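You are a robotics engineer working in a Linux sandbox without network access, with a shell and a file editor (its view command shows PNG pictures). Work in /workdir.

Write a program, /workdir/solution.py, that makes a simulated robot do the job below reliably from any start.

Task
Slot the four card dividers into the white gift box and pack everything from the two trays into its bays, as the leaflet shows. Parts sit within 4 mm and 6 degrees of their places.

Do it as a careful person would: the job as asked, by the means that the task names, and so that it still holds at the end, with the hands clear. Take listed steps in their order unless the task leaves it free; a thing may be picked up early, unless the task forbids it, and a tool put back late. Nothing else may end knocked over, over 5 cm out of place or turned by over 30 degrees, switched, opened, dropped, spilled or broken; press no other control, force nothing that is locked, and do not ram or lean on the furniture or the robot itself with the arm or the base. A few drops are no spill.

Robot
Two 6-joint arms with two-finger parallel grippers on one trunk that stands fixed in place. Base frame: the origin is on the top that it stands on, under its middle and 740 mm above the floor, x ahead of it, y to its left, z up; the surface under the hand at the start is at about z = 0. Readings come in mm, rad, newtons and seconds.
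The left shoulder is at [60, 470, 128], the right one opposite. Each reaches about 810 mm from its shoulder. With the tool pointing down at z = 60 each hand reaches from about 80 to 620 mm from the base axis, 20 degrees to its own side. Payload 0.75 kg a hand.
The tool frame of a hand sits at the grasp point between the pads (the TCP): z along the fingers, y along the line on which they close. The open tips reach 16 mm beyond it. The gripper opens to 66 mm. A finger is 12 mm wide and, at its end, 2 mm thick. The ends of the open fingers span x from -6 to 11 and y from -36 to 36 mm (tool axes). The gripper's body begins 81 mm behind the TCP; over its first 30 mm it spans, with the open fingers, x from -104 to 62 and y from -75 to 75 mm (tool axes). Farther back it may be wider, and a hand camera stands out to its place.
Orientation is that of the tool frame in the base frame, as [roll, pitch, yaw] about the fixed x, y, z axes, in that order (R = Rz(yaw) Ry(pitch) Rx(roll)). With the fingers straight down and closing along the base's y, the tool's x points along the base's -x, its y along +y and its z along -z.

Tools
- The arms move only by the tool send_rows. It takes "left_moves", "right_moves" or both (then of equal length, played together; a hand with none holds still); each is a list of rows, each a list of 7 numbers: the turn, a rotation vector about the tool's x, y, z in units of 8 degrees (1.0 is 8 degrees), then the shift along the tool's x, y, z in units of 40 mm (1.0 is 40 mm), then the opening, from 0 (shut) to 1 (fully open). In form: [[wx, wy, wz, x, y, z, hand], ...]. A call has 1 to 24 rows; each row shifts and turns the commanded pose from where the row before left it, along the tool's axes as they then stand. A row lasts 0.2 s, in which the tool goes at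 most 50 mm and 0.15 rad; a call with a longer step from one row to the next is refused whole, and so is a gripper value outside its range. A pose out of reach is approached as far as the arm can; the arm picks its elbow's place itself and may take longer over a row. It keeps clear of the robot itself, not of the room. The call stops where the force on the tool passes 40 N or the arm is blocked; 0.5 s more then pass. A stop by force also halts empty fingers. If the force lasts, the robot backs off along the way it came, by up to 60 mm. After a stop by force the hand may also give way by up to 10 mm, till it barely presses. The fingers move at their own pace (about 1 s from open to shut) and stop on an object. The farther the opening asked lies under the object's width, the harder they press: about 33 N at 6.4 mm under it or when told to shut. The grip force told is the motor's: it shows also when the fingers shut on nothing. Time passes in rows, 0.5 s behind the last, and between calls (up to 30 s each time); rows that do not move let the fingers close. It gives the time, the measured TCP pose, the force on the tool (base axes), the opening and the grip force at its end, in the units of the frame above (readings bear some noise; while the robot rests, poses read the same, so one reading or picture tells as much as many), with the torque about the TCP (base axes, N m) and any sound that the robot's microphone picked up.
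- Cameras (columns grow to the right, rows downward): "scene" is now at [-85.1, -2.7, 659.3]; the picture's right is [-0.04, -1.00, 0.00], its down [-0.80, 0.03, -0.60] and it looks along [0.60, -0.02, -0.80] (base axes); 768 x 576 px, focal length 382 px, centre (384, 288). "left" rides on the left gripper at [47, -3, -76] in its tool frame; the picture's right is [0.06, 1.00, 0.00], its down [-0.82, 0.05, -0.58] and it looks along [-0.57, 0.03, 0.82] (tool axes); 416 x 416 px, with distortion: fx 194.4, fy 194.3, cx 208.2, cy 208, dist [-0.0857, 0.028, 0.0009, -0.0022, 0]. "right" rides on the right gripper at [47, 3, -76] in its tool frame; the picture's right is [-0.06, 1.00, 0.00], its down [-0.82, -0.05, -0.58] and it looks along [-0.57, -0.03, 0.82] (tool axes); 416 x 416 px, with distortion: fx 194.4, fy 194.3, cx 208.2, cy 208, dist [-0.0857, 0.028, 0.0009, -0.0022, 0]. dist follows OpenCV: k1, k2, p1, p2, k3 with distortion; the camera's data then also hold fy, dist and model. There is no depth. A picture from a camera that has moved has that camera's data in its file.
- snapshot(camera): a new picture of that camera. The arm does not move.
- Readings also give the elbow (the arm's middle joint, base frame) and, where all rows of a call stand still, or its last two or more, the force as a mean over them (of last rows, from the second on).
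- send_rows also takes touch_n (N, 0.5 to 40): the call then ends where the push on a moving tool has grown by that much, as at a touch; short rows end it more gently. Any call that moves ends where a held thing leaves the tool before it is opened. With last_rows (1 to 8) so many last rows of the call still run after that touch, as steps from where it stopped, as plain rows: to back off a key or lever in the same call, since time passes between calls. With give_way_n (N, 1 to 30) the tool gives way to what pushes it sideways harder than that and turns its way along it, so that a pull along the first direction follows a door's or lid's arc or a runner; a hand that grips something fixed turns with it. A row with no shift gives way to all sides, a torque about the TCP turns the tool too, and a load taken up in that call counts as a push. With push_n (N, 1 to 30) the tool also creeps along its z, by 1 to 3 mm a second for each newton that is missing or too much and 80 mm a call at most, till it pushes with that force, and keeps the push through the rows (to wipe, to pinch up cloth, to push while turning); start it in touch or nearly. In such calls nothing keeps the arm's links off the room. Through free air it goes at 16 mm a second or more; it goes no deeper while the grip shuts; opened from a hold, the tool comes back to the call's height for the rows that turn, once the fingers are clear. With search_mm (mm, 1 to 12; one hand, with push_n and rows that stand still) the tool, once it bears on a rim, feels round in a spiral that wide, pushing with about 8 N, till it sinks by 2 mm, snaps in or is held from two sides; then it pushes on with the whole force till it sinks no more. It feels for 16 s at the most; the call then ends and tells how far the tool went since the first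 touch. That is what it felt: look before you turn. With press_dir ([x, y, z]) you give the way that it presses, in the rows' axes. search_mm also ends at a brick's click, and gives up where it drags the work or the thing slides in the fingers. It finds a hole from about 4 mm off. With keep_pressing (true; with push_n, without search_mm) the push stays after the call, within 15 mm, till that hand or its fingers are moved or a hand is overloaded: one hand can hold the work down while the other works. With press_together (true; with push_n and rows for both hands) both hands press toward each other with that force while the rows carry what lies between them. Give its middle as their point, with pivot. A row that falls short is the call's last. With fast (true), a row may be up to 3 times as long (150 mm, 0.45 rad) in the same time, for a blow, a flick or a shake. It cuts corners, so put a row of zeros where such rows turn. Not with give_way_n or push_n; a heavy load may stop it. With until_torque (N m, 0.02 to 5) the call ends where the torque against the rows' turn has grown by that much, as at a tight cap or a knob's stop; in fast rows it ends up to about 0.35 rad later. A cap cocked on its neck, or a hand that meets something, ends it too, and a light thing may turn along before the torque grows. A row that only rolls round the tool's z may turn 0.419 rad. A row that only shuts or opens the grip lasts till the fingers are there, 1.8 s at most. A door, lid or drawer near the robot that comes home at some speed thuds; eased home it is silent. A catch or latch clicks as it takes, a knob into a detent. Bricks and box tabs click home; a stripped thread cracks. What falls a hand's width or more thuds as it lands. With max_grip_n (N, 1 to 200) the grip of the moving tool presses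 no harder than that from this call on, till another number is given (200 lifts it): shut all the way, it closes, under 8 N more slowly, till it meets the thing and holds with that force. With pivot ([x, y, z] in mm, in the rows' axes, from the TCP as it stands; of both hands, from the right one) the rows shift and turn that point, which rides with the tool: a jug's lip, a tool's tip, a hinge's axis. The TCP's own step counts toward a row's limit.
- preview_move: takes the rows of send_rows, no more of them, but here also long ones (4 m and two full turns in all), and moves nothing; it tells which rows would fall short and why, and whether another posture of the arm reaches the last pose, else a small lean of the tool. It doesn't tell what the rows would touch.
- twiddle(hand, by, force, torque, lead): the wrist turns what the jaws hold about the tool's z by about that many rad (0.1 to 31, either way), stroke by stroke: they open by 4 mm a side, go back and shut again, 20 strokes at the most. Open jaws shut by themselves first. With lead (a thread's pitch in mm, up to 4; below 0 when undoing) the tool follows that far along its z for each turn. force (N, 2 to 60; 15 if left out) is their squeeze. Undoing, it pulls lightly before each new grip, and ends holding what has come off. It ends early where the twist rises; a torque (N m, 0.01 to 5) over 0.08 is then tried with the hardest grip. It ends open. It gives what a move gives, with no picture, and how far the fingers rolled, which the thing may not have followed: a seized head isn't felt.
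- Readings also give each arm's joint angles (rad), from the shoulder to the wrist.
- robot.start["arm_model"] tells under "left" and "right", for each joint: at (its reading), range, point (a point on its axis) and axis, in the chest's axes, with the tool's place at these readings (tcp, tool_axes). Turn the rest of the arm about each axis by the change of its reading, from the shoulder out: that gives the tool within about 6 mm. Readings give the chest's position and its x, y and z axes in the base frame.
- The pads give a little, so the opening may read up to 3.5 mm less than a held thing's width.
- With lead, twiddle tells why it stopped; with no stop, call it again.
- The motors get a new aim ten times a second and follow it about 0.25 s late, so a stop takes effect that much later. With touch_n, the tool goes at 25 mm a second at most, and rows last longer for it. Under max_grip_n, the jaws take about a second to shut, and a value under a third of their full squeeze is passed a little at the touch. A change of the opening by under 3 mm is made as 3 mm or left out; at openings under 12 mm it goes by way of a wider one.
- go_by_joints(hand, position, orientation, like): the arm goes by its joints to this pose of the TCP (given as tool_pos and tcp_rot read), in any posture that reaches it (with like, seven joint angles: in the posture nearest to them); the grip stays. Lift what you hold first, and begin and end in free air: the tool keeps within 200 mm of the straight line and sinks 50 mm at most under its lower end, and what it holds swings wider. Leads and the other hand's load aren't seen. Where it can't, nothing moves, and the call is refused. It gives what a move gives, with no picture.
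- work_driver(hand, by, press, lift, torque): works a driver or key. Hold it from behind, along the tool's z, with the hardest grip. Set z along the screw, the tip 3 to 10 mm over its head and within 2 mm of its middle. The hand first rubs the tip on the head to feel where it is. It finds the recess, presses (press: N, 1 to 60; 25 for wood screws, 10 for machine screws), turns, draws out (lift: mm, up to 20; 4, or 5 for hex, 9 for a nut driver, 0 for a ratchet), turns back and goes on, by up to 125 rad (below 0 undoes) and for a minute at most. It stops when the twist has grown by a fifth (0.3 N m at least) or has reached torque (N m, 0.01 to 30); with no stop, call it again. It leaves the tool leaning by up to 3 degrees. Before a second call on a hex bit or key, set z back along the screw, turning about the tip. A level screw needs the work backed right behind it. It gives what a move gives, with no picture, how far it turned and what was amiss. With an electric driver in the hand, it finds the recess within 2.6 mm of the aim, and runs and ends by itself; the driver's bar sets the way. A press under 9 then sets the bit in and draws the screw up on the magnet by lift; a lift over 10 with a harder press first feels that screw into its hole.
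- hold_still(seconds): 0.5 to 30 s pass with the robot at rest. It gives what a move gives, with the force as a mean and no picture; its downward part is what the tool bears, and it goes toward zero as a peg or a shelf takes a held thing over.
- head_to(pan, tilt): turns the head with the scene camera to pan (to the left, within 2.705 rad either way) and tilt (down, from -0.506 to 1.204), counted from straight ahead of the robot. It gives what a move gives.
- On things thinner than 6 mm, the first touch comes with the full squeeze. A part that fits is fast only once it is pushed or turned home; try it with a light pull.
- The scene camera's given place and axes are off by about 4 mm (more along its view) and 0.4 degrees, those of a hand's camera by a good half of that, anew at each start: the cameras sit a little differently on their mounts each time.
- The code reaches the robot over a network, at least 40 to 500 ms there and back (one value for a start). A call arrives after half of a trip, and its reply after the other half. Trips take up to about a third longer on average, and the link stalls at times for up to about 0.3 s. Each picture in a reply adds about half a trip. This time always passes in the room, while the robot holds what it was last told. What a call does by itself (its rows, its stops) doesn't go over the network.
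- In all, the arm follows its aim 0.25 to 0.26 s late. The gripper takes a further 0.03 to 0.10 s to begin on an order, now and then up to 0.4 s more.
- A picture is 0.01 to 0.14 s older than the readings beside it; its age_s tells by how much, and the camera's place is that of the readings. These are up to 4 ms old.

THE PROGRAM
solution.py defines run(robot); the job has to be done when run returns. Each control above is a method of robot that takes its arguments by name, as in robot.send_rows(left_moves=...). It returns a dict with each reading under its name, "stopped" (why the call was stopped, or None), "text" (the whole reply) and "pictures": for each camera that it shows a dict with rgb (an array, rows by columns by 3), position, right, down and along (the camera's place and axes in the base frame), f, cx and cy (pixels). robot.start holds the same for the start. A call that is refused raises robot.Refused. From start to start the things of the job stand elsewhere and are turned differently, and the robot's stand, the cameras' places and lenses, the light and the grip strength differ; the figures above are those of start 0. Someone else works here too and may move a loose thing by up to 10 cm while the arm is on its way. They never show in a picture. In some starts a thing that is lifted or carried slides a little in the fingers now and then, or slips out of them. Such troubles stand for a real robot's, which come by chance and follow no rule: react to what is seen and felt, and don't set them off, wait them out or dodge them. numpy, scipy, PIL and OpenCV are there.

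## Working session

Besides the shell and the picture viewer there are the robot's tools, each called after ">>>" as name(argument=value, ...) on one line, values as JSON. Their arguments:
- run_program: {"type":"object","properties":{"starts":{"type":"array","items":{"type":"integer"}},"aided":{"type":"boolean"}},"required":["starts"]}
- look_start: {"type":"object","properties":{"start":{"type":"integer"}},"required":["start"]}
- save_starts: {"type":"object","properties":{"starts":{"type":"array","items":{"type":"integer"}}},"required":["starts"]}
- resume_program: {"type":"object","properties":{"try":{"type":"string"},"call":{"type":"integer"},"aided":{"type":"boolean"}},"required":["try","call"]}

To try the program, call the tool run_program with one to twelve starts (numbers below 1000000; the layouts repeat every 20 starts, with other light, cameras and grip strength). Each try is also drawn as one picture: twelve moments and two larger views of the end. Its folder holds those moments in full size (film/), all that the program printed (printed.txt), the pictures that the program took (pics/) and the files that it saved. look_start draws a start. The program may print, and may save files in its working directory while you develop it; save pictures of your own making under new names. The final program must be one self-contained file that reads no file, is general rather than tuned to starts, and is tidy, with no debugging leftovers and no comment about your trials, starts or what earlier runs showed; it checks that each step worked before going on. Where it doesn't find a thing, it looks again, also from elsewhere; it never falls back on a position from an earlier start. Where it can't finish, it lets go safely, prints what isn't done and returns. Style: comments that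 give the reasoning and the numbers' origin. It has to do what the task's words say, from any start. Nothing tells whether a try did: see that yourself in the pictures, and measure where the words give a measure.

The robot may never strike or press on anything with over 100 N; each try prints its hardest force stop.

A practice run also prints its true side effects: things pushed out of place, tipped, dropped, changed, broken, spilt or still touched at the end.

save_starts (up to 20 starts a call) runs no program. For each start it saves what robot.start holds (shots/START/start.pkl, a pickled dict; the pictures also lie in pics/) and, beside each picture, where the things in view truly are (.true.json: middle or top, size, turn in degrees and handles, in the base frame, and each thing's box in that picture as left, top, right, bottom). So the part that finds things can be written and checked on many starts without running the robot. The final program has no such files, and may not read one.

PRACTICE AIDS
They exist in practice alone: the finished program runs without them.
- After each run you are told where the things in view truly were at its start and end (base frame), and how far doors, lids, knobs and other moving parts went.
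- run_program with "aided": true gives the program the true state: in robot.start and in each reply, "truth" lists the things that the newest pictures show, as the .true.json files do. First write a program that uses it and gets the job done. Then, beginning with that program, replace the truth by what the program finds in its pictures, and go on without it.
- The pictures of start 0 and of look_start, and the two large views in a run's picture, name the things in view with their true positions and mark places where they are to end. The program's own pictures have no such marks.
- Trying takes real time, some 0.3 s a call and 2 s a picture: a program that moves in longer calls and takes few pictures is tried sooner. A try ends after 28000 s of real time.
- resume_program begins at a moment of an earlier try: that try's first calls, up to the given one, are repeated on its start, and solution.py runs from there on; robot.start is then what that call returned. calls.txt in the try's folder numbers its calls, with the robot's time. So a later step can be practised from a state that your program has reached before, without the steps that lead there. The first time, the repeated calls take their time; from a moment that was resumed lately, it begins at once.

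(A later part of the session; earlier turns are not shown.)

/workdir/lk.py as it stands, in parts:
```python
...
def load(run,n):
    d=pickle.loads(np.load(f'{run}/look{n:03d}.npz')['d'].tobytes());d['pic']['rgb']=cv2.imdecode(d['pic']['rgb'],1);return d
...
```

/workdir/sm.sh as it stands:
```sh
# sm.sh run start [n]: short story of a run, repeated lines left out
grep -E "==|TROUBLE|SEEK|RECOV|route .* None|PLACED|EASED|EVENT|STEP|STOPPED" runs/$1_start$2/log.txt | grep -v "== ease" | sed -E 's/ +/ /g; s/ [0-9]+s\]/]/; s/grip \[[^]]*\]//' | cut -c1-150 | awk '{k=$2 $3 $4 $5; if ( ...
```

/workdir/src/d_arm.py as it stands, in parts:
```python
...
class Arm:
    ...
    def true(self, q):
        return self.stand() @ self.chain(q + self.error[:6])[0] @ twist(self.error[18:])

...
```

>>> run_program(starts=[30,31,32,33,34,35,36,37,38,39,20,25], aided=true)

```text
start 30: the program ran to its end; ended at 2246 s after 1347 calls; force stops 0; side effects: none; picture: runs/030_start30/film.png
truly, at the start (base frame, mm): white gift box middle [323.0, -10.0, 31.0], turned -93.0 degrees; short divider middle [440.0, 284.0, 22.0], turned -89.0 degrees; short divider middle [408.0, 283.0, 22.0], turned -89.0 degrees; short divider middle [376.0, 283.0, 22.0], turned -89.0 degrees; long divider middle [472.0, 284.0, 22.0], turned -89.0 degrees; bottle insert middle [259.0, 194.0, 19.0], turned -89.0 degrees; gift bottle middle [247.0, -376.0, 46.0], turned -93.0 degrees; gift bottle middle [243.0, -436.0, 46.0], turned -93.0 degrees; spare battery middle [283.0, 390.0, 36.0], turned -89.0 degrees; travel charger middle [320.0, 274.0, 16.0], turned -89.0 degrees; cream gift tube middle [427.0, -234.0, 18.0], turned -93.0 degrees; spare battery middle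 [283.0, 332.0, 36.0], turned -89.0 degrees; travel charger middle [256.0, 274.0, 16.0], turned -89.0 degrees; cream gift tube middle [423.0, -298.0, 18.0], turned -93.0 degrees; coiled cable middle [325.0, 194.0, 13.0], turned 1.0 degrees; tea carton middle [317.0, -411.0, 19.0], turned -3.0 degrees
truly, at the end (base frame, mm): white gift box middle [324.0, -7.0, 31.0], turned -92.0 degrees; short divider middle [327.0, 73.0, 22.0], turned -3.0 degrees; short divider middle [325.0, 27.0, 22.0], turned -2.0 degrees; short divider middle [321.0, -64.0, 22.0], turned -2.0 degrees; long divider middle [297.0, -6.0, 22.0], turned -92.0 degrees; bottle insert middle [259.0, -97.0, 19.0], turned -93.0 degrees; gift bottle middle [259.0, -112.0, 46.0], turned -93.0 degrees; gift bottle middle [260.0, -81.0, 46.0], turned -92.0 degrees; spare battery middle [354.0, -86.0, 36.0], turned -93.0 degrees; travel charger middle [267.0, 99.0, 16.0], turned -92.0 degrees; cream gift tube middle [360.0, 96.0, 18.0], turned -92.0 degrees; spare battery middle [353.0, -118.0, 36.0], turned -93.0 degrees; travel charger middle [265.0, 53.0, 16.0], turned -93.0 degrees; cream gift tube middle [358.0, 48.0, 18.0], turned -91.0 degrees; coiled cable middle [265.0, 5.0, 13.0], turned -93.0 degrees; tea carton middle [261.0, -35.0, 19.0], turned -93.0 degrees

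start 31: the program ran to its end; ended at 2424 s after 1415 calls; force stops 0; side effects: none; picture: runs/030_start31/film.png
truly, at the start (base frame, mm): white gift box middle [318.0, -70.0, 31.0], turned -93.0 degrees; short divider middle [440.0, 265.0, 22.0], turned -90.0 degrees; short divider middle [408.0, 265.0, 22.0], turned -90.0 degrees; short divider middle [376.0, 265.0, 22.0], turned -90.0 degrees; long divider middle [473.0, 265.0, 22.0], turned -90.0 degrees; bottle insert middle [258.0, 177.0, 19.0], turned -90.0 degrees; gift bottle middle [249.0, -418.0, 46.0], turned -90.0 degrees; gift bottle middle [249.0, -478.0, 46.0], turned -90.0 degrees; spare battery middle [284.0, 373.0, 36.0], turned -90.0 degrees; travel charger middle [320.0, 257.0, 16.0], turned -90.0 degrees; cream gift tube middle [418.0, -264.0, 18.0], turned -90.0 degrees; spare battery middle [284.0, 315.0, 36.0], turned -90.0 degrees; travel charger middle [256.0, 257.0, 16.0], turned -90.0 degrees; cream gift tube middle [419.0, -328.0, 18.0], turned -90.0 degrees; coiled cable middle [324.0, 177.0, 13.0], turned 0.0 degrees; tea carton middle [321.0, -448.0, 19.0], turned 0.0 degrees
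truly, at the end (base frame, mm): white gift box middle [318.0, -90.0, 31.0], turned -90.0 degrees; short divider middle [317.0, -9.0, 22.0], turned 0.0 degrees; short divider middle [318.0, -55.0, 22.0], turned 0.0 degrees; short divider middle [318.0, -147.0, 22.0], turned 0.0 degrees; long divider middle [290.0, -90.0, 22.0], turned -90.0 degrees; bottle insert middle [259.0, -183.0, 19.0], turned -91.0 degrees; gift bottle middle [258.0, -199.0, 46.0], turned -89.0 degrees; gift bottle middle [259.0, -167.0, 46.0], turned -90.0 degrees; spare battery middle [352.0, -167.0, 36.0], turned -89.0 degrees; travel charger middle [257.0, 14.0, 16.0], turned 90.0 degrees; cream gift tube middle [348.0, 14.0, 18.0], turned -89.0 degrees; spare battery middle [351.0, -199.0, 36.0], turned -90.0 degrees; travel charger middle [256.0, -34.0, 16.0], turned -90.0 degrees; cream gift tube middle [348.0, -31.0, 18.0], turned -89.0 degrees; coiled cable middle [257.0, -81.0, 13.0], turned -90.0 degrees; tea carton middle [257.0, -122.0, 19.0], turned -89.0 degrees

start 32: the program ran to its end; ended at 2432 s after 1516 calls; force stops 0; side effects: none; picture: runs/030_start32/film.png
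truly, at the start (base frame, mm): white gift box middle [316.0, -52.0, 31.0], turned -95.0 degrees; short divider middle [440.0, 265.0, 22.0], turned -90.0 degrees; short divider middle [408.0, 265.0, 22.0], turned -90.0 degrees; short divider middle [376.0, 265.0, 22.0], turned -90.0 degrees; long divider middle [473.0, 265.0, 22.0], turned -90.0 degrees; bottle insert middle [258.0, 177.0, 19.0], turned -90.0 degrees; gift bottle middle [258.0, -400.0, 46.0], turned -87.0 degrees; gift bottle middle [261.0, -460.0, 46.0], turned -87.0 degrees; spare battery middle [284.0, 373.0, 36.0], turned -90.0 degrees; travel charger middle [320.0, 257.0, 16.0], turned -90.0 degrees; cream gift tube middle [421.0, -239.0, 18.0], turned -87.0 degrees; spare battery middle [284.0, 315.0, 36.0], turned -90.0 degrees; travel charger middle [256.0, 257.0, 16.0], turned -90.0 degrees; cream gift tube middle [424.0, -303.0, 18.0], turned -87.0 degrees; coiled cable middle [324.0, 177.0, 13.0], turned 0.0 degrees; tea carton middle [332.0, -426.0, 19.0], turned 3.0 degrees
truly, at the end (base frame, mm): white gift box middle [312.0, -49.0, 31.0], turned -94.0 degrees; short divider middle [318.0, 32.0, 22.0], turned -4.0 degrees; short divider middle [315.0, -15.0, 22.0], turned -4.0 degrees; short divider middle [308.0, -106.0, 22.0], turned -4.0 degrees; long divider middle [285.0, -47.0, 22.0], turned -94.0 degrees; bottle insert middle [245.0, -137.0, 19.0], turned -94.0 degrees; gift bottle middle [245.0, -153.0, 46.0], turned -94.0 degrees; gift bottle middle [246.0, -121.0, 46.0], turned -89.0 degrees; spare battery middle [339.0, -128.0, 36.0], turned -94.0 degrees; travel charger middle [258.0, 61.0, 16.0], turned -94.0 degrees; cream gift tube middle [351.0, 53.0, 18.0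], turned -94.0 degrees; spare battery middle [337.0, -159.0, 36.0], turned -94.0 degrees; travel charger middle [256.0, 13.0, 16.0], turned -95.0 degrees; cream gift tube middle [349.0, 8.0, 18.0], turned -96.0 degrees; coiled cable middle [252.0, -35.0, 13.0], turned -89.0 degrees; tea carton middle [250.0, -75.0, 19.0], turned -95.0 degrees

start 33: the program ran to its end; ended at 2209 s after 1320 calls; force stops 0; side effects: none; picture: runs/030_start33/film.png
truly, at the start (base frame, mm): white gift box middle [337.0, -51.0, 31.0], turned -87.0 degrees; short divider middle [439.0, 262.0, 22.0], turned -89.0 degrees; short divider middle [407.0, 262.0, 22.0], turned -89.0 degrees; short divider middle [375.0, 261.0, 22.0], turned -89.0 degrees; long divider middle [471.0, 263.0, 22.0], turned -89.0 degrees; bottle insert middle [259.0, 171.0, 19.0], turned -89.0 degrees; gift bottle middle [246.0, -393.0, 46.0], turned -90.0 degrees; gift bottle middle [246.0, -453.0, 46.0], turned -90.0 degrees; spare battery middle [280.0, 367.0, 36.0], turned -89.0 degrees; travel charger middle [319.0, 252.0, 16.0], turned -89.0 degrees; cream gift tube middle [418.0, -241.0, 18.0], turned -90.0 degrees; spare battery middle [282.0, 309.0, 36.0], turned -89.0 degrees; travel charger middle [255.0, 251.0, 16.0], turned -89.0 degrees; cream gift tube middle [417.0, -305.0, 18.0], turned -90.0 degrees; coiled cable middle [325.0, 172.0, 13.0], turned 1.0 degrees; tea carton middle [318.0, -424.0, 19.0], turned 0.0 degrees
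truly, at the end (base frame, mm): white gift box middle [333.0, -51.0, 31.0], turned -87.0 degrees; short divider middle [328.0, 30.0, 22.0], turned 3.0 degrees; short divider middle [331.0, -17.0, 22.0], turned 3.0 degrees; short divider middle [336.0, -108.0, 22.0], turned 3.0 degrees; long divider middle [305.0, -53.0, 22.0], turned -87.0 degrees; bottle insert middle [278.0, -148.0, 19.0], turned -86.0 degrees; gift bottle middle [246.0, -393.0, 46.0], turned -90.0 degrees; gift bottle middle [246.0, -453.0, 46.0], turned -90.0 degrees; spare battery middle [133.0, -40.0, 14.0], turned -73.0 degrees; travel charger middle [266.0, 49.0, 16.0], turned -86.0 degrees; cream gift tube middle [359.0, 54.0, 18.0], turned -87.0 degrees; spare battery middle [373.0, -159.0, 36.0], turned -87.0 degrees; travel charger middle [268.0, 3.0, 16.0], turned -87.0 degrees; cream gift tube middle [361.0, 8.0, 18.0], turned -88.0 degrees; coiled cable middle [273.0, -46.0, 13.0], turned -87.0 degrees; tea carton middle [274.0, -86.0, 19.0], turned -86.0 degrees
Stopped: the right arm was stopped: out of reach. Not packed: battery, bottle, bottle.

start 34: the program ran to its end; ended at 2567 s after 1412 calls; force stops 0; side effects: none; picture: runs/030_start34/film.png
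truly, at the start (base frame, mm): white gift box middle [325.0, -40.0, 31.0], turned -82.0 degrees; short divider middle [440.0, 265.0, 22.0], turned -90.0 degrees; short divider middle [408.0, 265.0, 22.0], turned -90.0 degrees; short divider middle [376.0, 265.0, 22.0], turned -90.0 degrees; long divider middle [473.0, 265.0, 22.0], turned -90.0 degrees; bottle insert middle [258.0, 177.0, 19.0], turned -90.0 degrees; gift bottle middle [260.0, -390.0, 46.0], turned -90.0 degrees; gift bottle middle [260.0, -450.0, 46.0], turned -90.0 degrees; spare battery middle [284.0, 373.0, 36.0], turned -90.0 degrees; travel charger middle [320.0, 257.0, 16.0], turned -90.0 degrees; cream gift tube middle [431.0, -237.0, 18.0], turned -90.0 degrees; spare battery middle [284.0, 315.0, 36.0], turned -90.0 degrees; travel charger middle [256.0, 257.0, 16.0], turned -90.0 degrees; cream gift tube middle [431.0, -301.0, 18.0], turned -90.0 degrees; coiled cable middle [324.0, 177.0, 13.0], turned 0.0 degrees; tea carton middle [332.0, -420.0, 19.0], turned 0.0 degrees
truly, at the end (base frame, mm): white gift box middle [322.0, -40.0, 31.0], turned -82.0 degrees; short divider middle [311.0, 40.0, 22.0], turned 8.0 degrees; short divider middle [317.0, -6.0, 22.0], turned 8.0 degrees; short divider middle [330.0, -96.0, 22.0], turned 8.0 degrees; long divider middle [295.0, -44.0, 22.0], turned -82.0 degrees; bottle insert middle [275.0, -139.0, 19.0], turned -83.0 degrees; gift bottle middle [276.0, -155.0, 46.0], turned -83.0 degrees; gift bottle middle [273.0, -123.0, 46.0], turned -82.0 degrees; spare battery middle [365.0, -112.0, 36.0], turned -82.0 degrees; travel charger middle [248.0, 56.0, 16.0], turned -84.0 degrees; cream gift tube middle [339.0, 67.0, 18.0], turned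 -82.0 degrees; spare battery middle [369.0, -144.0, 36.0], turned -83.0 degrees; travel charger middle [254.0, 9.0, 16.0], turned -82.0 degrees; cream gift tube middle [345.0, 21.0, 18.0], turned -82.0 degrees; coiled cable middle [261.0, -38.0, 13.0], turned -83.0 degrees; tea carton middle [266.0, -79.0, 19.0], turned -82.0 degrees

start 35: the program ran to its end; ended at 2193 s after 1368 calls; force stops 0; side effects: none; picture: runs/030_start35/film.png
truly, at the start (base frame, mm): white gift box middle [314.0, -81.0, 31.0], turned -88.0 degrees; short divider middle [436.0, 250.0, 22.0], turned -92.0 degrees; short divider middle [404.0, 252.0, 22.0], turned -92.0 degrees; short divider middle [372.0, 253.0, 22.0], turned -92.0 degrees; long divider middle [469.0, 249.0, 22.0], turned -92.0 degrees; bottle insert middle [250.0, 170.0, 19.0], turned -92.0 degrees; gift bottle middle [250.0, -424.0, 46.0], turned -90.0 degrees; gift bottle middle [250.0, -484.0, 46.0], turned -90.0 degrees; spare battery middle [285.0, 365.0, 36.0], turned -92.0 degrees; travel charger middle [316.0, 247.0, 16.0], turned -92.0 degrees; cream gift tube middle [420.0, -271.0, 18.0], turned -90.0 degrees; spare battery middle [282.0, 307.0, 36.0], turned -92.0 degrees; travel charger middle [252.0, 250.0, 16.0], turned -92.0 degrees; cream gift tube middle [420.0, -335.0, 18.0], turned -90.0 degrees; coiled cable middle [316.0, 167.0, 13.0], turned -2.0 degrees; tea carton middle [322.0, -454.0, 19.0], turned 0.0 degrees
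truly, at the end (base frame, mm): white gift box middle [314.0, -81.0, 31.0], turned -87.0 degrees; short divider middle [310.0, 0.0, 22.0], turned 3.0 degrees; short divider middle [312.0, -47.0, 22.0], turned 3.0 degrees; short divider middle [316.0, -138.0, 22.0], turned 3.0 degrees; long divider middle [286.0, -82.0, 22.0], turned -87.0 degrees; bottle insert middle [258.0, -177.0, 19.0], turned -87.0 degrees; gift bottle middle [259.0, -193.0, 46.0], turned -87.0 degrees; gift bottle middle [257.0, -161.0, 46.0], turned -88.0 degrees; spare battery middle [350.0, -157.0, 36.0], turned -87.0 degrees; travel charger middle [247.0, 20.0, 16.0], turned -88.0 degrees; cream gift tube middle [340.0, 24.0, 18.0], turned -89.0 degrees; spare battery middle [352.0, -188.0, 36.0], turned -87.0 degrees; travel charger middle [249.0, -26.0, 16.0], turned -87.0 degrees; cream gift tube middle [341.0, -21.0, 9.0], turned 91.0 degrees; coiled cable middle [253.0, -73.0, 13.0], turned -87.0 degrees; tea carton middle [254.0, -115.0, 19.0], turned -88.0 degrees

start 36: the program ran to its end; ended at 1218 s after 541 calls; force stops 0; side effects: none; picture: runs/030_start36/film.png
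truly, at the start (base frame, mm): white gift box middle [313.0, -51.0, 31.0], turned -90.0 degrees; short divider middle [440.0, 265.0, 22.0], turned -90.0 degrees; short divider middle [408.0, 265.0, 22.0], turned -90.0 degrees; short divider middle [376.0, 265.0, 22.0], turned -90.0 degrees; long divider middle [473.0, 265.0, 22.0], turned -90.0 degrees; bottle insert middle [258.0, 177.0, 19.0], turned -90.0 degrees; gift bottle middle [246.0, -384.0, 46.0], turned -91.0 degrees; gift bottle middle [244.0, -444.0, 46.0], turned -91.0 degrees; spare battery middle [284.0, 373.0, 36.0], turned -90.0 degrees; travel charger middle [320.0, 257.0, 16.0], turned -90.0 degrees; cream gift tube middle [419.0, -235.0, 18.0], turned -91.0 degrees; spare battery middle [284.0, 315.0, 36.0], turned -90.0 degrees; travel charger middle [256.0, 257.0, 16.0], turned -90.0 degrees; cream gift tube middle [418.0, -299.0, 18.0], turned -91.0 degrees; coiled cable middle [324.0, 177.0, 13.0], turned 0.0 degrees; tea carton middle [317.0, -416.0, 19.0], turned -1.0 degrees
truly, at the end (base frame, mm): white gift box middle [308.0, -52.0, 31.0], turned -89.0 degrees; short divider middle [307.0, 29.0, 22.0], turned 1.0 degrees; short divider middle [308.0, -18.0, 22.0], turned 1.0 degrees; short divider middle [309.0, -110.0, 22.0], turned 1.0 degrees; long divider middle [280.0, -52.0, 22.0], turned -89.0 degrees; bottle insert middle [258.0, 177.0, 19.0], turned -90.0 degrees; gift bottle middle [246.0, -384.0, 46.0], turned -91.0 degrees; gift bottle middle [244.0, -444.0, 46.0], turned -91.0 degrees; spare battery middle [284.0, 373.0, 36.0], turned -90.0 degrees; travel charger middle [320.0, 257.0, 16.0], turned -90.0 degrees; cream gift tube middle [405.0, -234.0, 10.0],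 turned -115.0 degrees; spare battery middle [284.0, 315.0, 36.0], turned -90.0 degrees; travel charger middle [256.0, 257.0, 16.0], turned -90.0 degrees; cream gift tube middle [418.0, -299.0, 18.0], turned -91.0 degrees; coiled cable middle [324.0, 177.0, 13.0], turned 0.0 degrees; tea carton middle [317.0, -416.0, 19.0], turned -1.0 degrees
Stopped: no hand can take the tube to its place. Not packed: tube, tube, charger, charger, insert, dental kit, cotton buds, comb, cable, tea, towel, towel, battery, battery, bottle, bottle.

start 37: the program ran to its end; ended at 634 s after 342 calls; force stops 0; side effects: none; picture: runs/030_start37/film.png
truly, at the start (base frame, mm): white gift box middle [289.0, -51.0, 31.0], turned -87.0 degrees; short divider middle [438.0, 280.0, 22.0], turned -90.0 degrees; short divider middle [406.0, 280.0, 22.0], turned -90.0 degrees; short divider middle [374.0, 281.0, 22.0], turned -90.0 degrees; long divider middle [471.0, 280.0, 22.0], turned -90.0 degrees; bottle insert middle [255.0, 194.0, 19.0], turned -90.0 degrees; gift bottle middle [247.0, -407.0, 46.0], turned -91.0 degrees; gift bottle middle [246.0, -467.0, 46.0], turned -91.0 degrees; spare battery middle [283.0, 389.0, 36.0], turned -90.0 degrees; travel charger middle [318.0, 273.0, 16.0], turned -90.0 degrees; cream gift tube middle [420.0, -256.0, 18.0], turned -91.0 degrees; spare battery middle [282.0, 331.0, 36.0], turned -90.0 degrees; travel charger middle [254.0, 274.0, 16.0], turned -90.0 degrees; cream gift tube middle [419.0, -320.0, 18.0], turned -91.0 degrees; coiled cable middle [321.0, 193.0, 13.0], turned 0.0 degrees; tea carton middle [319.0, -438.0, 19.0], turned -1.0 degrees
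truly, at the end (base frame, mm): white gift box middle [287.0, -51.0, 31.0], turned -87.0 degrees; short divider middle [282.0, 31.0, 22.0], turned 3.0 degrees; short divider middle [286.0, -17.0, 22.0], turned 3.0 degrees; short divider middle [291.0, -107.0, 22.0], turned 3.0 degrees; long divider middle [269.0, -65.0, 54.0], turned -140.0 degrees; bottle insert middle [255.0, 194.0, 19.0], turned -90.0 degrees; gift bottle middle [247.0, -407.0, 46.0], turned -91.0 degrees; gift bottle middle [246.0, -467.0, 46.0], turned -91.0 degrees; spare battery middle [283.0, 389.0, 36.0], turned -90.0 degrees; travel charger middle [318.0, 273.0, 16.0], turned -90.0 degrees; cream gift tube middle [420.0, -256.0, 18.0], turned -91.0 degrees; spare battery middle [282.0, 331.0, 36.0], turned -90.0 degrees; travel charger middle [254.0, 274.0, 16.0], turned -90.0 degrees; cream gift tube middle [419.0, -320.0, 18.0], turned -91.0 degrees; coiled cable middle [321.0, 193.0, 13.0], turned 0.0 degrees; tea carton middle [319.0, -438.0, 19.0], turned -1.0 degrees
Stopped: no hand can take the long divider to its place. Not packed: long divider, tube, tube, charger, charger, insert, dental kit, cotton buds, comb, cable, tea, towel, towel, battery, battery, bottle, bottle.

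start 38: the program ran to its end; ended at 2479 s after 1323 calls; force stops 0; side effects: none; picture: runs/030_start38/film.png
truly, at the start (base frame, mm): white gift box middle [329.0, -79.0, 31.0], turned -89.0 degrees; short divider middle [434.0, 257.0, 22.0], turned -91.0 degrees; short divider middle [402.0, 257.0, 22.0], turned -91.0 degrees; short divider middle [370.0, 258.0, 22.0], turned -91.0 degrees; long divider middle [466.0, 256.0, 22.0], turned -91.0 degrees; bottle insert middle [250.0, 172.0, 19.0], turned -91.0 degrees; gift bottle middle [249.0, -415.0, 46.0], turned -93.0 degrees; gift bottle middle [245.0, -475.0, 46.0], turned -93.0 degrees; spare battery middle [280.0, 368.0, 36.0], turned -91.0 degrees; travel charger middle [314.0, 251.0, 16.0], turned -91.0 degrees; cream gift tube middle [428.0, -273.0, 18.0], turned -93.0 degrees; spare battery middle [279.0, 310.0, 36.0], turned -91.0 degrees; travel charger middle [250.0, 252.0, 16.0], turned -91.0 degrees; cream gift tube middle [424.0, -337.0, 18.0], turned -93.0 degrees; coiled cable middle [316.0, 171.0, 13.0], turned -1.0 degrees; tea carton middle [319.0, -450.0, 19.0], turned -3.0 degrees
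truly, at the end (base frame, mm): white gift box middle [331.0, -78.0, 31.0], turned -89.0 degrees; short divider middle [329.0, 3.0, 22.0], turned 1.0 degrees; short divider middle [330.0, -44.0, 22.0], turned 1.0 degrees; short divider middle [332.0, -135.0, 22.0], turned 1.0 degrees; long divider middle [303.0, -79.0, 22.0], turned -89.0 degrees; bottle insert middle [272.0, -172.0, 19.0], turned -89.0 degrees; gift bottle middle [272.0, -188.0, 46.0], turned -84.0 degrees; gift bottle middle [271.0, -156.0, 46.0], turned -89.0 degrees; spare battery middle [367.0, -156.0, 36.0], turned -89.0 degrees; travel charger middle [267.0, 24.0, 16.0], turned -88.0 degrees; cream gift tube middle [359.0, 26.0, 18.0], turned -89.0 degrees; spare battery middle [366.0, -186.0, 36.0], turned -89.0 degrees; travel charger middle [268.0, -23.0, 16.0], turned -89.0 degrees; cream gift tube middle [360.0, -20.0, 18.0], turned -89.0 degrees; coiled cable middle [270.0, -69.0, 13.0], turned -88.0 degrees; tea carton middle [271.0, -110.0, 19.0], turned -89.0 degrees

start 39: the program ran to its end; ended at 1001 s after 513 calls; force stops 0; side effects: none; picture: runs/030_start39/film.png
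truly, at the start (base frame, mm): white gift box middle [378.0, -17.0, 31.0], turned -98.0 degrees; short divider middle [430.0, 288.0, 22.0], turned -88.0 degrees; short divider middle [398.0, 287.0, 22.0], turned -88.0 degrees; short divider middle [367.0, 286.0, 22.0], turned -88.0 degrees; long divider middle [463.0, 289.0, 22.0], turned -88.0 degrees; bottle insert middle [251.0, 194.0, 19.0], turned -88.0 degrees; gift bottle middle [255.0, -389.0, 46.0], turned -88.0 degrees; gift bottle middle [258.0, -449.0, 46.0], turned -88.0 degrees; spare battery middle [271.0, 391.0, 36.0], turned -88.0 degrees; travel charger middle [311.0, 276.0, 16.0], turned -88.0 degrees; cream gift tube middle [420.0, -230.0, 18.0], turned -88.0 degrees; spare battery middle [273.0, 333.0, 36.0], turned -88.0 degrees; travel charger middle [247.0, 274.0, 16.0], turned -88.0 degrees; cream gift tube middle [422.0, -294.0, 18.0], turned -88.0 degrees; coiled cable middle [317.0, 196.0, 13.0], turned 2.0 degrees; tea carton middle [328.0, -417.0, 19.0], turned 2.0 degrees
truly, at the end (base frame, mm): white gift box middle [372.0, -17.0, 31.0], turned -98.0 degrees; short divider middle [384.0, 64.0, 22.0], turned -8.0 degrees; short divider middle [377.0, 17.0, 22.0], turned -8.0 degrees; short divider middle [364.0, -73.0, 22.0], turned -8.0 degrees; long divider middle [345.0, -13.0, 22.0], turned -98.0 degrees; bottle insert middle [251.0, 194.0, 19.0], turned -88.0 degrees; gift bottle middle [255.0, -389.0, 46.0], turned -88.0 degrees; gift bottle middle [258.0, -449.0, 46.0], turned -88.0 degrees; spare battery middle [271.0, 391.0, 36.0], turned -88.0 degrees; travel charger middle [311.0, 276.0, 16.0], turned -88.0 degrees; cream gift tube middle [113.0, -61.0, 14.0],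 turned -83.0 degrees; spare battery middle [273.0, 333.0, 36.0], turned -88.0 degrees; travel charger middle [247.0, 274.0, 16.0], turned -88.0 degrees; cream gift tube middle [422.0, -294.0, 18.0], turned -88.0 degrees; coiled cable middle [317.0, 196.0, 13.0], turned 2.0 degrees; tea carton middle [328.0, -417.0, 19.0], turned 2.0 degrees
Stopped: the right arm was stopped: out of reach. Not packed: tube, tube, charger, charger, insert, dental kit, cotton buds, comb, cable, tea, towel, towel, battery, battery, bottle, bottle.

start 20: the program ran to its end; ended at 2417 s after 1490 calls; force stops 0; side effects: none; picture: runs/030_start20/film.png
truly, at the start (base frame, mm): white gift box middle [377.0, -21.0, 31.0], turned -78.0 degrees; short divider middle [442.0, 290.0, 22.0], turned -90.0 degrees; short divider middle [410.0, 290.0, 22.0], turned -90.0 degrees; short divider middle [378.0, 291.0, 22.0], turned -90.0 degrees; long divider middle [475.0, 290.0, 22.0], turned -90.0 degrees; bottle insert middle [259.0, 204.0, 19.0], turned -90.0 degrees; gift bottle middle [255.0, -384.0, 46.0], turned -87.0 degrees; gift bottle middle [258.0, -444.0, 46.0], turned -87.0 degrees; spare battery middle [287.0, 399.0, 36.0], turned -90.0 degrees; travel charger middle [322.0, 283.0, 16.0], turned -90.0 degrees; cream gift tube middle [418.0, -223.0, 18.0], turned -87.0 degrees; spare battery middle [286.0, 341.0, 36.0], turned -90.0 degrees; travel charger middle [258.0, 284.0, 16.0], turned -90.0 degrees; cream gift tube middle [422.0, -287.0, 18.0], turned -87.0 degrees; coiled cable middle [325.0, 203.0, 13.0], turned 0.0 degrees; tea carton middle [329.0, -411.0, 19.0], turned 3.0 degrees
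truly, at the end (base frame, mm): white gift box middle [373.0, -14.0, 31.0], turned -77.0 degrees; short divider middle [355.0, 65.0, 22.0], turned 13.0 degrees; short divider middle [365.0, 20.0, 22.0], turned 13.0 degrees; short divider middle [385.0, -69.0, 22.0], turned 13.0 degrees; long divider middle [346.0, -20.0, 22.0], turned -77.0 degrees; bottle insert middle [333.0, -119.0, 19.0], turned -77.0 degrees; gift bottle middle [337.0, -134.0, 46.0], turned -78.0 degrees; gift bottle middle [330.0, -103.0, 46.0], turned -77.0 degrees; spare battery middle [422.0, -82.0, 36.0], turned -77.0 degrees; travel charger middle [290.0, 74.0, 16.0], turned -75.0 degrees; cream gift tube middle [380.0, 94.0, 18.0], turned -77.0 degrees; spare battery middle [430.0, -114.0, 36.0], turned -77.0 degrees; travel charger middle [300.0, 29.0, 16.0], turned -77.0 degrees; cream gift tube middle [391.0, 49.0, 18.0], turned -78.0 degrees; coiled cable middle [312.0, -17.0, 13.0], turned -77.0 degrees; tea carton middle [319.0, -59.0, 19.0], turned -77.0 degrees

start 25: the program ran to its end; ended at 1864 s after 1015 calls; force stops 0; side effects: none; picture: runs/030_start25/film.png
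truly, at the start (base frame, mm): white gift box middle [335.0, -43.0, 31.0], turned -89.0 degrees; short divider middle [438.0, 262.0, 22.0], turned -91.0 degrees; short divider middle [406.0, 263.0, 22.0], turned -91.0 degrees; short divider middle [374.0, 263.0, 22.0], turned -91.0 degrees; long divider middle [471.0, 262.0, 22.0], turned -91.0 degrees; bottle insert middle [255.0, 177.0, 19.0], turned -91.0 degrees; gift bottle middle [250.0, -381.0, 46.0], turned -93.0 degrees; gift bottle middle [246.0, -441.0, 46.0], turned -93.0 degrees; spare battery middle [284.0, 372.0, 36.0], turned -91.0 degrees; travel charger middle [318.0, 256.0, 16.0], turned -91.0 degrees; cream gift tube middle [429.0, -239.0, 18.0], turned -93.0 degrees; spare battery middle [283.0, 314.0, 36.0], turned -91.0 degrees; travel charger middle [254.0, 257.0, 16.0], turned -91.0 degrees; cream gift tube middle [425.0, -303.0, 18.0], turned -93.0 degrees; coiled cable middle [321.0, 176.0, 13.0], turned -1.0 degrees; tea carton middle [320.0, -416.0, 19.0], turned -3.0 degrees
truly, at the end (base frame, mm): white gift box middle [333.0, -45.0, 31.0], turned -90.0 degrees; short divider middle [333.0, 37.0, 22.0], turned 0.0 degrees; short divider middle [333.0, -10.0, 22.0], turned 0.0 degrees; short divider middle [333.0, -102.0, 22.0], turned 0.0 degrees; long divider middle [305.0, -45.0, 22.0], turned -90.0 degrees; bottle insert middle [272.0, -138.0, 19.0], turned -90.0 degrees; gift bottle middle [250.0, -381.0, 46.0], turned -93.0 degrees; gift bottle middle [246.0, -441.0, 46.0], turned -93.0 degrees; spare battery middle [284.0, 372.0, 36.0], turned -91.0 degrees; travel charger middle [271.0, 59.0, 16.0], turned -90.0 degrees; cream gift tube middle [365.0, 60.0, 18.0],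 turned -89.0 degrees; spare battery middle [283.0, 314.0, 36.0], turned -91.0 degrees; travel charger middle [272.0, 14.0, 16.0], turned -90.0 degrees; cream gift tube middle [364.0, 13.0, 18.0], turned -89.0 degrees; coiled cable middle [91.0, 2.0, 9.0], turned -5.0 degrees; tea carton middle [320.0, -416.0, 19.0], turned -3.0 degrees
Stopped: the right arm was stopped: out of reach. Not packed: cable, tea, towel, towel, battery, battery, bottle, bottle.
```

```bash
cd /workdir && cp -r src src_030; python3 ev.py 030 | cut -c1-250; for s in 25 39 33; do echo "--- $s"; sh sm.sh 030 $s 200 | grep -B3 -A14 -m1 "out of reach\|not in the hand\|left the"; done
```

```text
030_start20 worst 2.9 ins(-1.4,-1.0) bat(0.3,-1.9) tube(-2.6,-1.1) tube(-1.8,-0.3) tea(-1.8,0.5)
030_start25 worst 474.6 bot(-21.5,-227.4 -3°)!! bot(-21.5,-259.6 -3°)!! bat(-84.0,467.1)!! bat(-84.0,435.1)!! chg(-1.5,-1.0) tube(-2.4,0.3) cab(-181.3,36.5 85°)!! tea(48.5,-338.5 87°)!!
030_start30 worst 2.2 bat(0.3,-1.5) tube(-1.6,-0.5) tube(-1.6,-1.4) tea(-1.0,1.9)
030_start31 worst 3.7 ins(2.1,-0.6) bot(2.0,-0.7) chg(-1.4,-2.0) tube(-3.6,-0.8)! tube(-3.5,1.3)!
030_start32 worst 2.1 bot(1.7,0.0) chg(-1.3,0.8) tube(-2.0,-0.3) tube(-0.6,1.8) cab(-0.1,-0.5 5°) tea(0.9,1.9)
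030_start33 worst 263.7 bot(-47.4,-227.1 -4°)!! bot(-47.4,-259.3 -4°)!! bat(-0.1,-2.1) bat(-0.1,-34.1)!! tube(-0.7,-1.7) tube(-1.6,-0.7) cab(1.2,-1.3)
030_start34 worst 3.1 ins(1.7,0.3) bot(1.7,0.4) tube(-3.0,-0.9)! tube(-2.8,-0.2)
030_start35 worst 4.5 ins(1.7,-1.5) bot(2.2,-1.4) bot(1.2,-1.6) chg(-3.0,-1.8)! chg(-2.5,-0.8) tube(-3.9,-0.8)! tube(-4.3,1.3)!!
030_start36 worst 478.4 ins(13.3,322.2)!! bot(-4.9,-222.5)!! bot(-4.9,-254.7)!! bat(-53.2,475.4)!! bat(-53.2,443.4)!! chg(12.2,204.7)!! chg(12.2,251.8)!! tube(61.7,-288.0 -26°)!! tube(61.7,-240.9 -26°)!! cab(79.3,218.8 89°)!! tea(65.7,-331.6 88°)!!
030_start37 worst 490.3 ld(8.8,-13.1 -53°)!! ins(41.1,338.9 -3°)!! bot(3.0,-244.8 -4°)!! bot(3.0,-277.0 -4°)!! bat(-19.1,490.0 -3°)!! bat(-19.1,458.0 -3°)!! chg(44.1,221.3 -3°)!! chg(44.1,268.4 -3°)!! tube(89.3,-316.3 -4°)!! tube(89.3,-269.2 -4°)!! c
030_start38 worst 3.8 bat(1.4,-2.4) chg(-1.5,-1.9) chg(-1.3,-1.8) tube(-3.5,-1.4)! tube(-3.3,-0.3)! tea(0.2,1.5)
030_start39 worst 476.3 ins(-89.5,283.9 10°)!! bot(-1.2,-276.3 10°)!! bot(-1.2,-308.5 10°)!! bat(-181.9,440.2 10°)!! bat(-181.9,408.2 10°)!! chg(-42.0,176.2 10°)!! chg(-42.0,223.3 10°)!! tube(-283.2,-185.9 15°)!! tube(-283.2,-138.8 15°)!! cab(-24.5,1
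--- 25
[632] == take dental kit right [ 417.1 -355.4 12.5]  [-0.9 0.1 -3.7] w 27
[674] PLACED dental kit 0.82/114 [-0. -0.4 -0.1 -0. 0.1 -0.4]
[675] == take cotton buds right [ 410.4 -454.9 12.4]  [-0.3 0. -3.4] w 27
[687] STOPPED stopped in row 6 (right hand): the held thing left the tool; the commanded pose is now the measured one
[687] TROUBLE the right arm was stopped: stopped in row 6 (right hand): the held thing left the tool; the commanded pose is now the measured one
[693] SEEK cotton buds 0.76 [ 0. -0.6 -53.8 -0.1 -0.3 0.7]
[693] SEEK cotton buds 0.76 [ 0. -0.6 -53.8 -0.1 -0.3 0.7]
[699] RECOVERED cotton buds 2 s [ 410.8 -453.6 12.2] yaw -3 tilt 0 
[699] == take cotton buds right [ 410.8 -453.6 12.2]  [-0. -0. -2.8] w 27
[740] PLACED cotton buds 0.88/157 [ 0.4 2.5 -0.1 -0.1 0.1 -0.6]
[765] EASED cotton buds 0.84/171 [-1.4 -0.3 -0.1 -0.1 0.1 -0.6]
[791] EASED cotton buds 0.84/158 [-0.6 -0.1 -0.1 -0.1 0.1 -0.7]
[818] EASED dental kit 0.77/125 [-0.8 -0.3 0.1 -0. -0. -0.2]
[819] == take comb right [ 413.2 -404.8 12.7]  [-1.2 0.4 -3.5] w 27
[859] PLACED comb 0.88/180 [-0.7 0.7 0.5 -0.1 0.3 -0.6]
[860] == take cable left [313.9 180.9 12.8]  [ 0.6 0.4 -90.8] w 38
[888] PLACED cable 0.63/197 [-0.8 -0. 0.1 0. 0.1 -0.1]
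[889] == take cable right [134.9 -0.8 9.1]  [ 0. 0.1 89.9] w 38
--- 39
[389] TROUBLE the tube is not where it should be
[393] SEEK tube 0.00 [-20.8 -60.8 -0.1 -0. -0.2 7.3]
[393] SEEK tube 0.00 [-20.8 -60.8 -0.1 -0. -0.2 7.3]
[398] TROUBLE the right arm was stopped: out of reach
[408] TROUBLE the right arm was stopped: out of reach
[413] SEEK tube 0.00 [-20.7 -60.9 -0.1 -0. -0.2 7.2]
[413] SEEK tube 0.00 [-20.7 -60.9 -0.1 -0. -0.2 7.2]
[453] SEEK tube 0.00 [-20.6 -61. -0.1 -0. -0.2 7.2]
[453] SEEK tube 0.00 [-20.6 -61. -0.1 -0. -0.2 7.2]
--- 33
[1151] == take battery left [276.5 365.5 35.3]  [-0.4 -0.2 1.3] w 28
[1180] PLACED battery 0.93/112 [ 0. -0.1 -0.1 -0. 0. 0.1]
[1181] == take battery right [135. -0.2 31.9]  [-0. 0. 0.1] w 28
[1194] STOPPED stopped in row 5 (right hand): the held thing left the tool; the commanded pose is now the measured one
[1194] TROUBLE the right arm was stopped: stopped in row 5 (right hand): the held thing left the tool; the commanded pose is now the measured one
[1200] SEEK battery 0.92 False
[1200] SEEK battery 0.92 False
[1205] TROUBLE the right arm was stopped: out of reach
```

```bash
cd /workdir && export OMP_NUM_THREADS=1 OPENBLAS_NUM_THREADS=1; cat t65.py; python3 t65.py tube 030 | cut -c1-200; for s in 31 38 35; do echo "--- $s"; grep -E -B1 "(PLACED|EASED|RECOVERED) tube|== take tube|drag" runs/030_start$s/log.txt | grep -E "tube" | sed -E 's/ +/ /g' | cut -c1-150 | head -24; done
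```

```text
"""t65.py kind runs... : true pose before opening and after the fingers are out"""
import re,glob,numpy as np,sys
np.set_printoptions(precision=1,suppress=True)
V=lambda s:np.array([float(x) for x in re.findall(r'-?\d+\.?\d*',s)])
kind=sys.argv[1]
for f in sorted(sum((glob.glob('runs/%s_start*/log.txt'%r) for r in sys.argv[2:]),[])):
    for l in open(f):
        b=l.split('] ',1)[1]
        if b.startswith('== take'): cur=b[8:];side=re.search('left|right',b).group();n=0
        if b.startswith('release'): rel=V(b)
        if b.startswith(' follow') and 'TRUE' in b: last=V(b[b.index('TRUE'):])
        if b.startswith('inspect'): n+=1
        if b.startswith(' opened'): pre=last
        if b.startswith('PLACED '+kind) and rel[9]>1:
            print(f[5:16],side[0],'n',n,'rel z %.0f r%.0f p%.0f'%tuple(rel[[2,3,4]]),'at',rel[7:9],'pre',pre[:2],'(est-true',pre[5:7]-pre[:2],') post',last[[0,1,3]],'est-true',last[5:7]-last[:2])
030_start20 l n 5 rel z 23 r8 p-0 at [ 33.2 104.9] pre [ 32.2 102.4] (est-true [0.5 0.2] ) post [ 31.4 103.6   0. ] est-true [0.  0.4]
030_start20 r n 4 rel z 20 r0 p0 at [33.2 57.8] pre [31.9 57.3] (est-true [0.4 0.6] ) post [30.8 57.5 -1. ] est-true [0.2 1.6]
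030_start25 l n 4 rel z 25 r8 p0 at [ 33.2 104.9] pre [ 32.2 103.6] (est-true [ 0.5 -0.2] ) post [ 32.2 104.7   0. ] est-true [-0.4 -0.2]
030_start25 r n 4 rel z 16 r0 p0 at [33.2 57.8] pre [31.7 57.6] (est-true [ 0.  -0.4] ) post [30.8 56.6  0. ] est-true [0.7 0.2]
030_start30 l n 4 rel z 25 r8 p0 at [ 33.2 104.9] pre [ 33.3 102.3] (est-true [0.1 0.5] ) post [ 33.3 104.2   0. ] est-true [-1.  0.]
030_start30 l n 4 rel z 18 r0 p0 at [33.2 57.8] pre [32.9 57.3] (est-true [ 0.  -0.5] ) post [32.9 56.3  1. ] est-true [-0.7  0.3]
030_start31 r n 4 rel z 24 r8 p0 at [ 33.2 104.9] pre [ 29.9 102.7] (est-true [ 2.1 -0.1] ) post [ 30.9 103.7   1. ] est-true [0.4 0.4]
030_start31 r n 4 rel z 16 r0 p0 at [33.2 57.8] pre [31.4 57.8] (est-true [0.8 0.3] ) post [29.3 58.8  0. ] est-true [2.2 0.1]
030_start32 l n 4 rel z 24 r8 p0 at [ 33.2 104.9] pre [ 32.2 103.3] (est-true [ 0.6 -0.7] ) post [ 31.2 104.3   0. ] est-true [0.3 0.4]
030_start32 r n 4 rel z 17 r0 p0 at [33.2 57.8] pre [32.1 57.4] (est-true [0.7 0.4] ) post [33.  59.4 -2. ] est-true [-1.  -0.3]
030_start33 l n 4 rel z 24 r8 p0 at [ 33.2 104.9] pre [ 33.2 102. ] (est-true [0.1 0.5] ) post [ 33.3 103.9   0. ] est-true [-0.9  0.3]
030_start33 r n 5 rel z 17 r0 p0 at [33.2 57.8] pre [30.3 58. ] (est-true [1.1 0.2] ) post [32.4 59.8 -2. ] est-true [0.  0.3]
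030_start34 l n 4 rel z 24 r8 p0 at [ 33.2 104.9] pre [ 31.6 102.6] (est-true [ 1.5 -0.1] ) post [ 30.8 103.7   0. ] est-true [1.1 0.3]
030_start34 r n 5 rel z 16 r0 p0 at [33.2 57.8] pre [31.  57.4] (est-true [0.9 0.2] ) post [30.  57.5  0. ] est-true [1.3 0.6]
030_start35 r n 4 rel z 24 r8 p0 at [ 33.2 104.9] pre [ 29.9 102.7] (est-true [ 1.9 -0.7] ) post [ 29.9 104.7   0. ] est-true [ 1.5 -0.2]
030_start35 r n 4 rel z 15 r0 p0 at [33.2 57.8] pre [30.  58.6] (est-true [ 1.9 -0.7] ) post [28.9 58.7  0. ] est-true [2.  0.3]
030_start38 r n 4 rel z 25 r8 p0 at [ 33.2 104.9] pre [ 30.9 103.2] (est-true [1.4 0.1] ) post [ 29.9 104.2   0. ] est-true [ 0.9 -0.3]
030_start38 r n 4 rel z 16 r0 p0 at [33.2 57.8] pre [30.7 59.2] (est-true [ 1.2 -0.9] ) post [29.7 59.2  0. ] est-true [ 1.5 -0.8]
--- 31
[369 626s] == take tube right [ 416.8 -266.6 17.3] grip [-24. 0. 23.5] [-0.1 -0.1 -0.2] w 23.5
[409 684s] follow tube 0.83/85 on 0.80 TRUE [ 30.9 103.7 17.8] yaw 1 tilt 2 est [ 31.3 104.1 17.9]
[409 684s] PLACED tube 0.83/85 [-1.1 -0.8 0.1 0. -0.2 0.9]
[410 691s] == take tube right [ 417.3 -330.1 17.3] grip [-24. 0. 23.5] [-0.2 -0.2 -0.1] w 23.5
[450 753s] follow tube 0.71/101 on 0.81 TRUE [29.3 58.8 18. ] yaw 0 tilt 2 est [31.5 58.9 17.9]
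[450 753s] PLACED tube 0.71/101 [-0.9 1.2 0.1 0. -0.1 0.6]
--- 38
[370 684s] == take tube right [ 431.2 -271. 17.1] grip [-26.2 0. 23.3] [-0.3 -8.1 -3.4] w 23.5
[407 748s] follow tube 0.80/81 on 0.77 TRUE [ 29.9 104.2 17.9] yaw 0 tilt 2 est [ 30.8 103.9 17.8]
[407 748s] PLACED tube 0.80/81 [-1.6 -1. -0. 0. -0.1 -0. ]
[408 754s] == take tube right [ 427.6 -335.1 17.5] grip [-24. 0. 23.5] [-0.3 -0.2 -3.4] w 23.5
[420 780s] RECOVERED tube 3 s [ 431.5 -282.8 17.8] yaw -15 tilt 0 TRUE [ 90.6 -206.5 17.9] yaw -16 tilt 2 est [ 92. -207.4 17.7]
[420 780s] == take tube right [ 431.5 -282.8 17.8] grip [-24. 0. 23.5] [ 0. 0. -14.7] w 23.5
[461 854s] follow tube 0.66/98 on 0.82 TRUE [29.7 59.2 17.9] yaw 0 tilt 2 est [31.2 58.4 17.9]
[461 854s] PLACED tube 0.66/98 [-1.2 0.6 0. -0. -0.2 -0. ]
--- 35
[361 586s] == take tube right [ 420.3 -271.2 17.5] grip [-24. 0. 23.5] [-0.1 -0.2 -0.5] w 23.5
[402 643s] follow tube 0.79/81 on 0.80 TRUE [ 29.9 104.7 17.9] yaw 0 tilt 2 est [ 31.4 104.5 17.9]
[402 643s] PLACED tube 0.79/81 [-1. -0.4 0.1 -0. -0.2 -1.4]
[403 649s] == take tube right [ 420.2 -335.1 17.6] grip [-24. 0. 23.5] [-0.3 -0.3 -0.2] w 23.5
[415 671s] RECOVERED tube 3 s [ 394.5 -270.8 19.1] yaw 22 tilt 20 TRUE [ 70.2 -189.5 10.2] yaw 20 tilt 156 est [ 69.2 -193.3 19.3]
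[415 671s] == take tube right [ 394.5 -270.8 19.1] grip [-24. 0. 23.5] [19.7 -1.6 21.9] w 23.5
[456 733s] follow tube 0.68/98 on 0.81 TRUE [28.9 58.7 9.2] yaw 0 tilt 169 est [30.9 59. 17.9]
[456 733s] PLACED tube 0.68/98 [-1.5 1.2 0.1 -0. -0.3 -0.9]
```

```bash
cd /workdir && grep -A30 "^\[403 .*== take" runs/030_start35/log.txt | grep -v " look " | sed -E 's/ +/ /g' | cut -c1-170 | head -12; echo; grep -A400 -m1 "== take tube" runs/030_start36/log.txt | grep -v " look \|force" | sed -E 's/ +/ /g' | cut -c1-170 | head -34; echo;  grep -A100 -m1 "== take tube" runs/030_start39/log.txt | grep -v " look \|force" | sed -E 's/ +/ /g' | cut -c1-170 | head -24; python3 - <<'E'
import json,glob
d=json.load(open(glob.glob('/workdir/shots/0/pics/*scene*.true.json')[0]))
d=d['things'] if isinstance(d,dict) else d
for t in d:
    if 'tube' in t['name'] or 'charger' in t['name']: print(t)
E
```

```text
[403 649s] == take tube right [ 420.2 -335.1 17.6] grip [-24. 0. 23.5] [-0.3 -0.3 -0.2] w 23.5
[405 652s] TROUBLE the tube is not where it should be
[409 660s] SEEK tube 0.06 [-25.5 62.7 0.8 0.4 0.2 17.9]
[409 660s] SEEK tube 0.06 [-25.5 62.7 0.8 0.4 0.2 17.9]
[415 671s] examine 3 0.92
[415 671s] RECOVERED tube 3 s [ 394.5 -270.8 19.1] yaw 22 tilt 20 TRUE [ 70.2 -189.5 10.2] yaw 20 tilt 156 est [ 69.2 -193.3 19.3]
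[415 671s] route 1.1 s [33.2 57.8 4. 0. 0. 0. ]
[415 671s] == take tube right [ 394.5 -270.8 19.1] grip [-24. 0. 23.5] [19.7 -1.6 21.9] w 23.5
[417 677s] follow tube 0.85/130 on 0.78 TRUE [ 70.2 -189.5 10.1] yaw 20 tilt 156 est [ 69.6 -193.2 18.7]
[420 682s] follow tube 0.84/126 on 0.79 TRUE [ 70.2 -189.5 10.1] yaw 20 tilt 156 est [ 69.6 -192.8 18.3]
[425 690s] follow tube 0.76/151 on 0.72 TRUE [ 70.2 -188.5 10.1] yaw 19 tilt 158 est [ 69.6 -192.4 18.2]
[426 692s] gripped 23.4 8.0 [ 0.7 -0.7 0.7 -0.3 0.1 -0.8]

[372 640s] == take tube right [ 416.7 -234.1 17.6] grip [-28.4 0. 22.9] [ -0.1 -16.2 -1.4] w 23.5
[374 644s] follow tube 0.94/129 on 0.86 TRUE [ 109.2 -184.1 17.9] yaw -1 tilt 2 est [ 109.1 -184.2 17.5]
[377 648s] follow tube 0.91/130 on 0.86 TRUE [ 109.2 -184.1 17.9] yaw -1 tilt 2 est [ 108.9 -184.3 17.5]
[382 654s] follow tube 0.87/123 on 0.73 TRUE [ 109.2 -184.1 17.9] yaw -1 tilt 2 est [ 108.8 -184.3 17.5]
[383 657s] gripped 22.4 9.1 [ 0.9 -0.1 1.3 0.2 -0.3 -0.2]
[385 661s] release [-0. -0.2 27.8 8. -0. -0. ] bottom 33.0 at [ 33.2 104.9 4. ]
[386 663s] STOPPED stopped in row 6 (right hand): the held thing left the tool; the commanded pose is now the measured one
[386 663s] TROUBLE the right arm was stopped: stopped in row 6 (right hand): the held thing left the tool; the commanded pose is now the measured one
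[392 672s] SEEK tube 0.87 False
[392 672s] SEEK tube 0.87 False
[398 685s] examine 1 0.00
[398 685s] examine 24 0.00
[398 685s] TROUBLE the tube cannot be found
[402 708s] SEEK tube 0.87 False
[402 708s] SEEK tube 0.87 False
[408 720s] examine 1 0.00
[408 720s] examine 24 0.00
[408 720s] TROUBLE the tube cannot be found
[412 744s] SEEK tube 0.87 False
[412 744s] SEEK tube 0.87 False
[418 757s] examine 1 0.00
[418 757s] examine 24 0.00
[418 757s] TROUBLE the tube cannot be found
[422 780s] SEEK tube 0.87 False
[422 780s] SEEK tube 0.87 False
[428 792s] examine 1 0.00
[428 792s] examine 24 0.00
[428 792s] TROUBLE the tube cannot be found
[432 816s] SEEK tube 0.87 [ -15.9 -85.6 -109.6 -2.2 -0.7 -31.7]
[432 816s] SEEK tube 0.87 [ -15.9 -85.6 -109.6 -2.2 -0.7 -31.7]
[438 828s] examine 3 0.00
[438 828s] examine 24 0.00
[444 856s] examine 3 0.00
[444 856s] examine 24 0.00

[359 666s] == take tube right [ 420.5 -230.3 17. ] grip [-24. 0. 23.5] [-0.2 -0.3 2.6] w 23.5
[361 670s] follow tube 0.81/130 on 0.75 TRUE [ 77.8 -204. 17.6] yaw 10 tilt 2 est [ 78.5 -203.8 16.7]
[364 674s] follow tube 0.81/140 on 0.70 TRUE [ 77.8 -204. 17.6] yaw 10 tilt 2 est [ 78.6 -203.8 16.8]
[369 682s] follow tube 0.80/152 on 0.66 TRUE [ 77.8 -204. 17.6] yaw 10 tilt 2 est [ 78.7 -203.6 16.9]
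[370 685s] gripped 23.1 8.7 [ 0.2 -1.5 1.2 -0.1 0.6 0.1]
[372 689s] release [0. 0. 0. 0. 0. 0.] bottom 1.3 at [135. 0. 0.]
[374 694s] follow tube 0.43/136 on 1.00 TRUE [-238. -17.3 42.3] yaw 9 tilt 2 est [-237.9 -18. 41.4]
[374 694s] inspect z 29.5 off [-0.8 -0.9 -0. -0.1 0. 0.9] miss 1.8 slid 1.5 inhand [-0.7 -0.2 -0.7]
[377 698s] follow tube 0.47/130 on 1.00 TRUE [-238.1 -16.3 28.3] yaw 8 tilt 1 est [-237. -16.9 27.2]
[377 698s] inspect z 15.2 off [ 0.3 0.2 0.1 0.1 -0.2 0.1] miss 0.3 slid 0.7 inhand [-0.9 0.4 -0.8]
[380 703s] follow tube 0.49/136 on 1.00 TRUE [-237.9 -17.3 15.3] yaw 8 tilt 1 est [-236.7 -18.1 13.8]
[380 703s] inspect z 1.9 off [ 0.4 -1.1 0.1 0.2 -0.2 0.1] miss 1.2 slid 0.5 inhand [-1.1 0.8 -0.9]
[382 705s] opened TRUE [-238.9 -17.4 13.3] yaw 8 tilt 2 est [-238. -18.5 12.3]
[386 711s] follow tube 0.88/106 on 1.00 TRUE [-238.9 -17.6 13.6] yaw 8 tilt 2 est [-238.3 -18. 13.4]
[386 711s] PLACED tube 0.88/106 [-0.7 -0.4 -0. -0. 0.2 0.1]
[386 711s] route 0.9 s [ 33.2 104.9 4. 0. 0. 0. ]
[387 717s] == take tube left [133.5 -0.4 13.8] grip [-24. 0. 23.5] [-0. 0.2 0.1] w 23.5
[389 722s] TROUBLE the tube is not where it should be
[393 732s] SEEK tube 0.00 [-20.8 -60.8 -0.1 -0. -0.2 7.3]
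[393 732s] SEEK tube 0.00 [-20.8 -60.8 -0.1 -0. -0.2 7.3]
[398 745s] TROUBLE the right arm was stopped: out of reach
[403 754s] SEEK tube 0.00 [-20.8 -60.9 -0.1 -0. -0.2 7.3]
[403 754s] SEEK tube 0.00 [-20.8 -60.9 -0.1 -0. -0.2 7.3]
[408 768s] TROUBLE the right arm was stopped: out of reach
{'name': 'travel charger', 'centre': [322.0, 283.0, 16.0], 'size': [33.0, 48.0, 24.0], 'yaw': -90.0, 'tilt': 0, 'foot_top_z': [4.0, 28.0], 'box': [219, 312, 243, 338]}
{'name': 'cream gift tube', 'centre': [418.0, -223.0, 18.0], 'size': [39.0, 112.0, 28.0], 'yaw': -87.0, 'tilt': 2, 'foot_top_z': [2.0, 34.0], 'box': [461, 260, 488, 302]}
{'name': 'travel charger', 'centre': [258.0, 284.0, 16.0], 'size': [33.0, 48.0, 24.0], 'yaw': -90.0, 'tilt': 0, 'foot_top_z': [4.0, 28.0], 'box': [211, 340, 237, 368]}
{'name': 'cream gift tube', 'centre': [422.0, -287.0, 18.0], 'size': [39.0, 112.0, 28.0], 'yaw': -87.0, 'tilt': 2, 'foot_top_z': [2.0, 34.0], 'box': [489, 259, 518, 300]}
```

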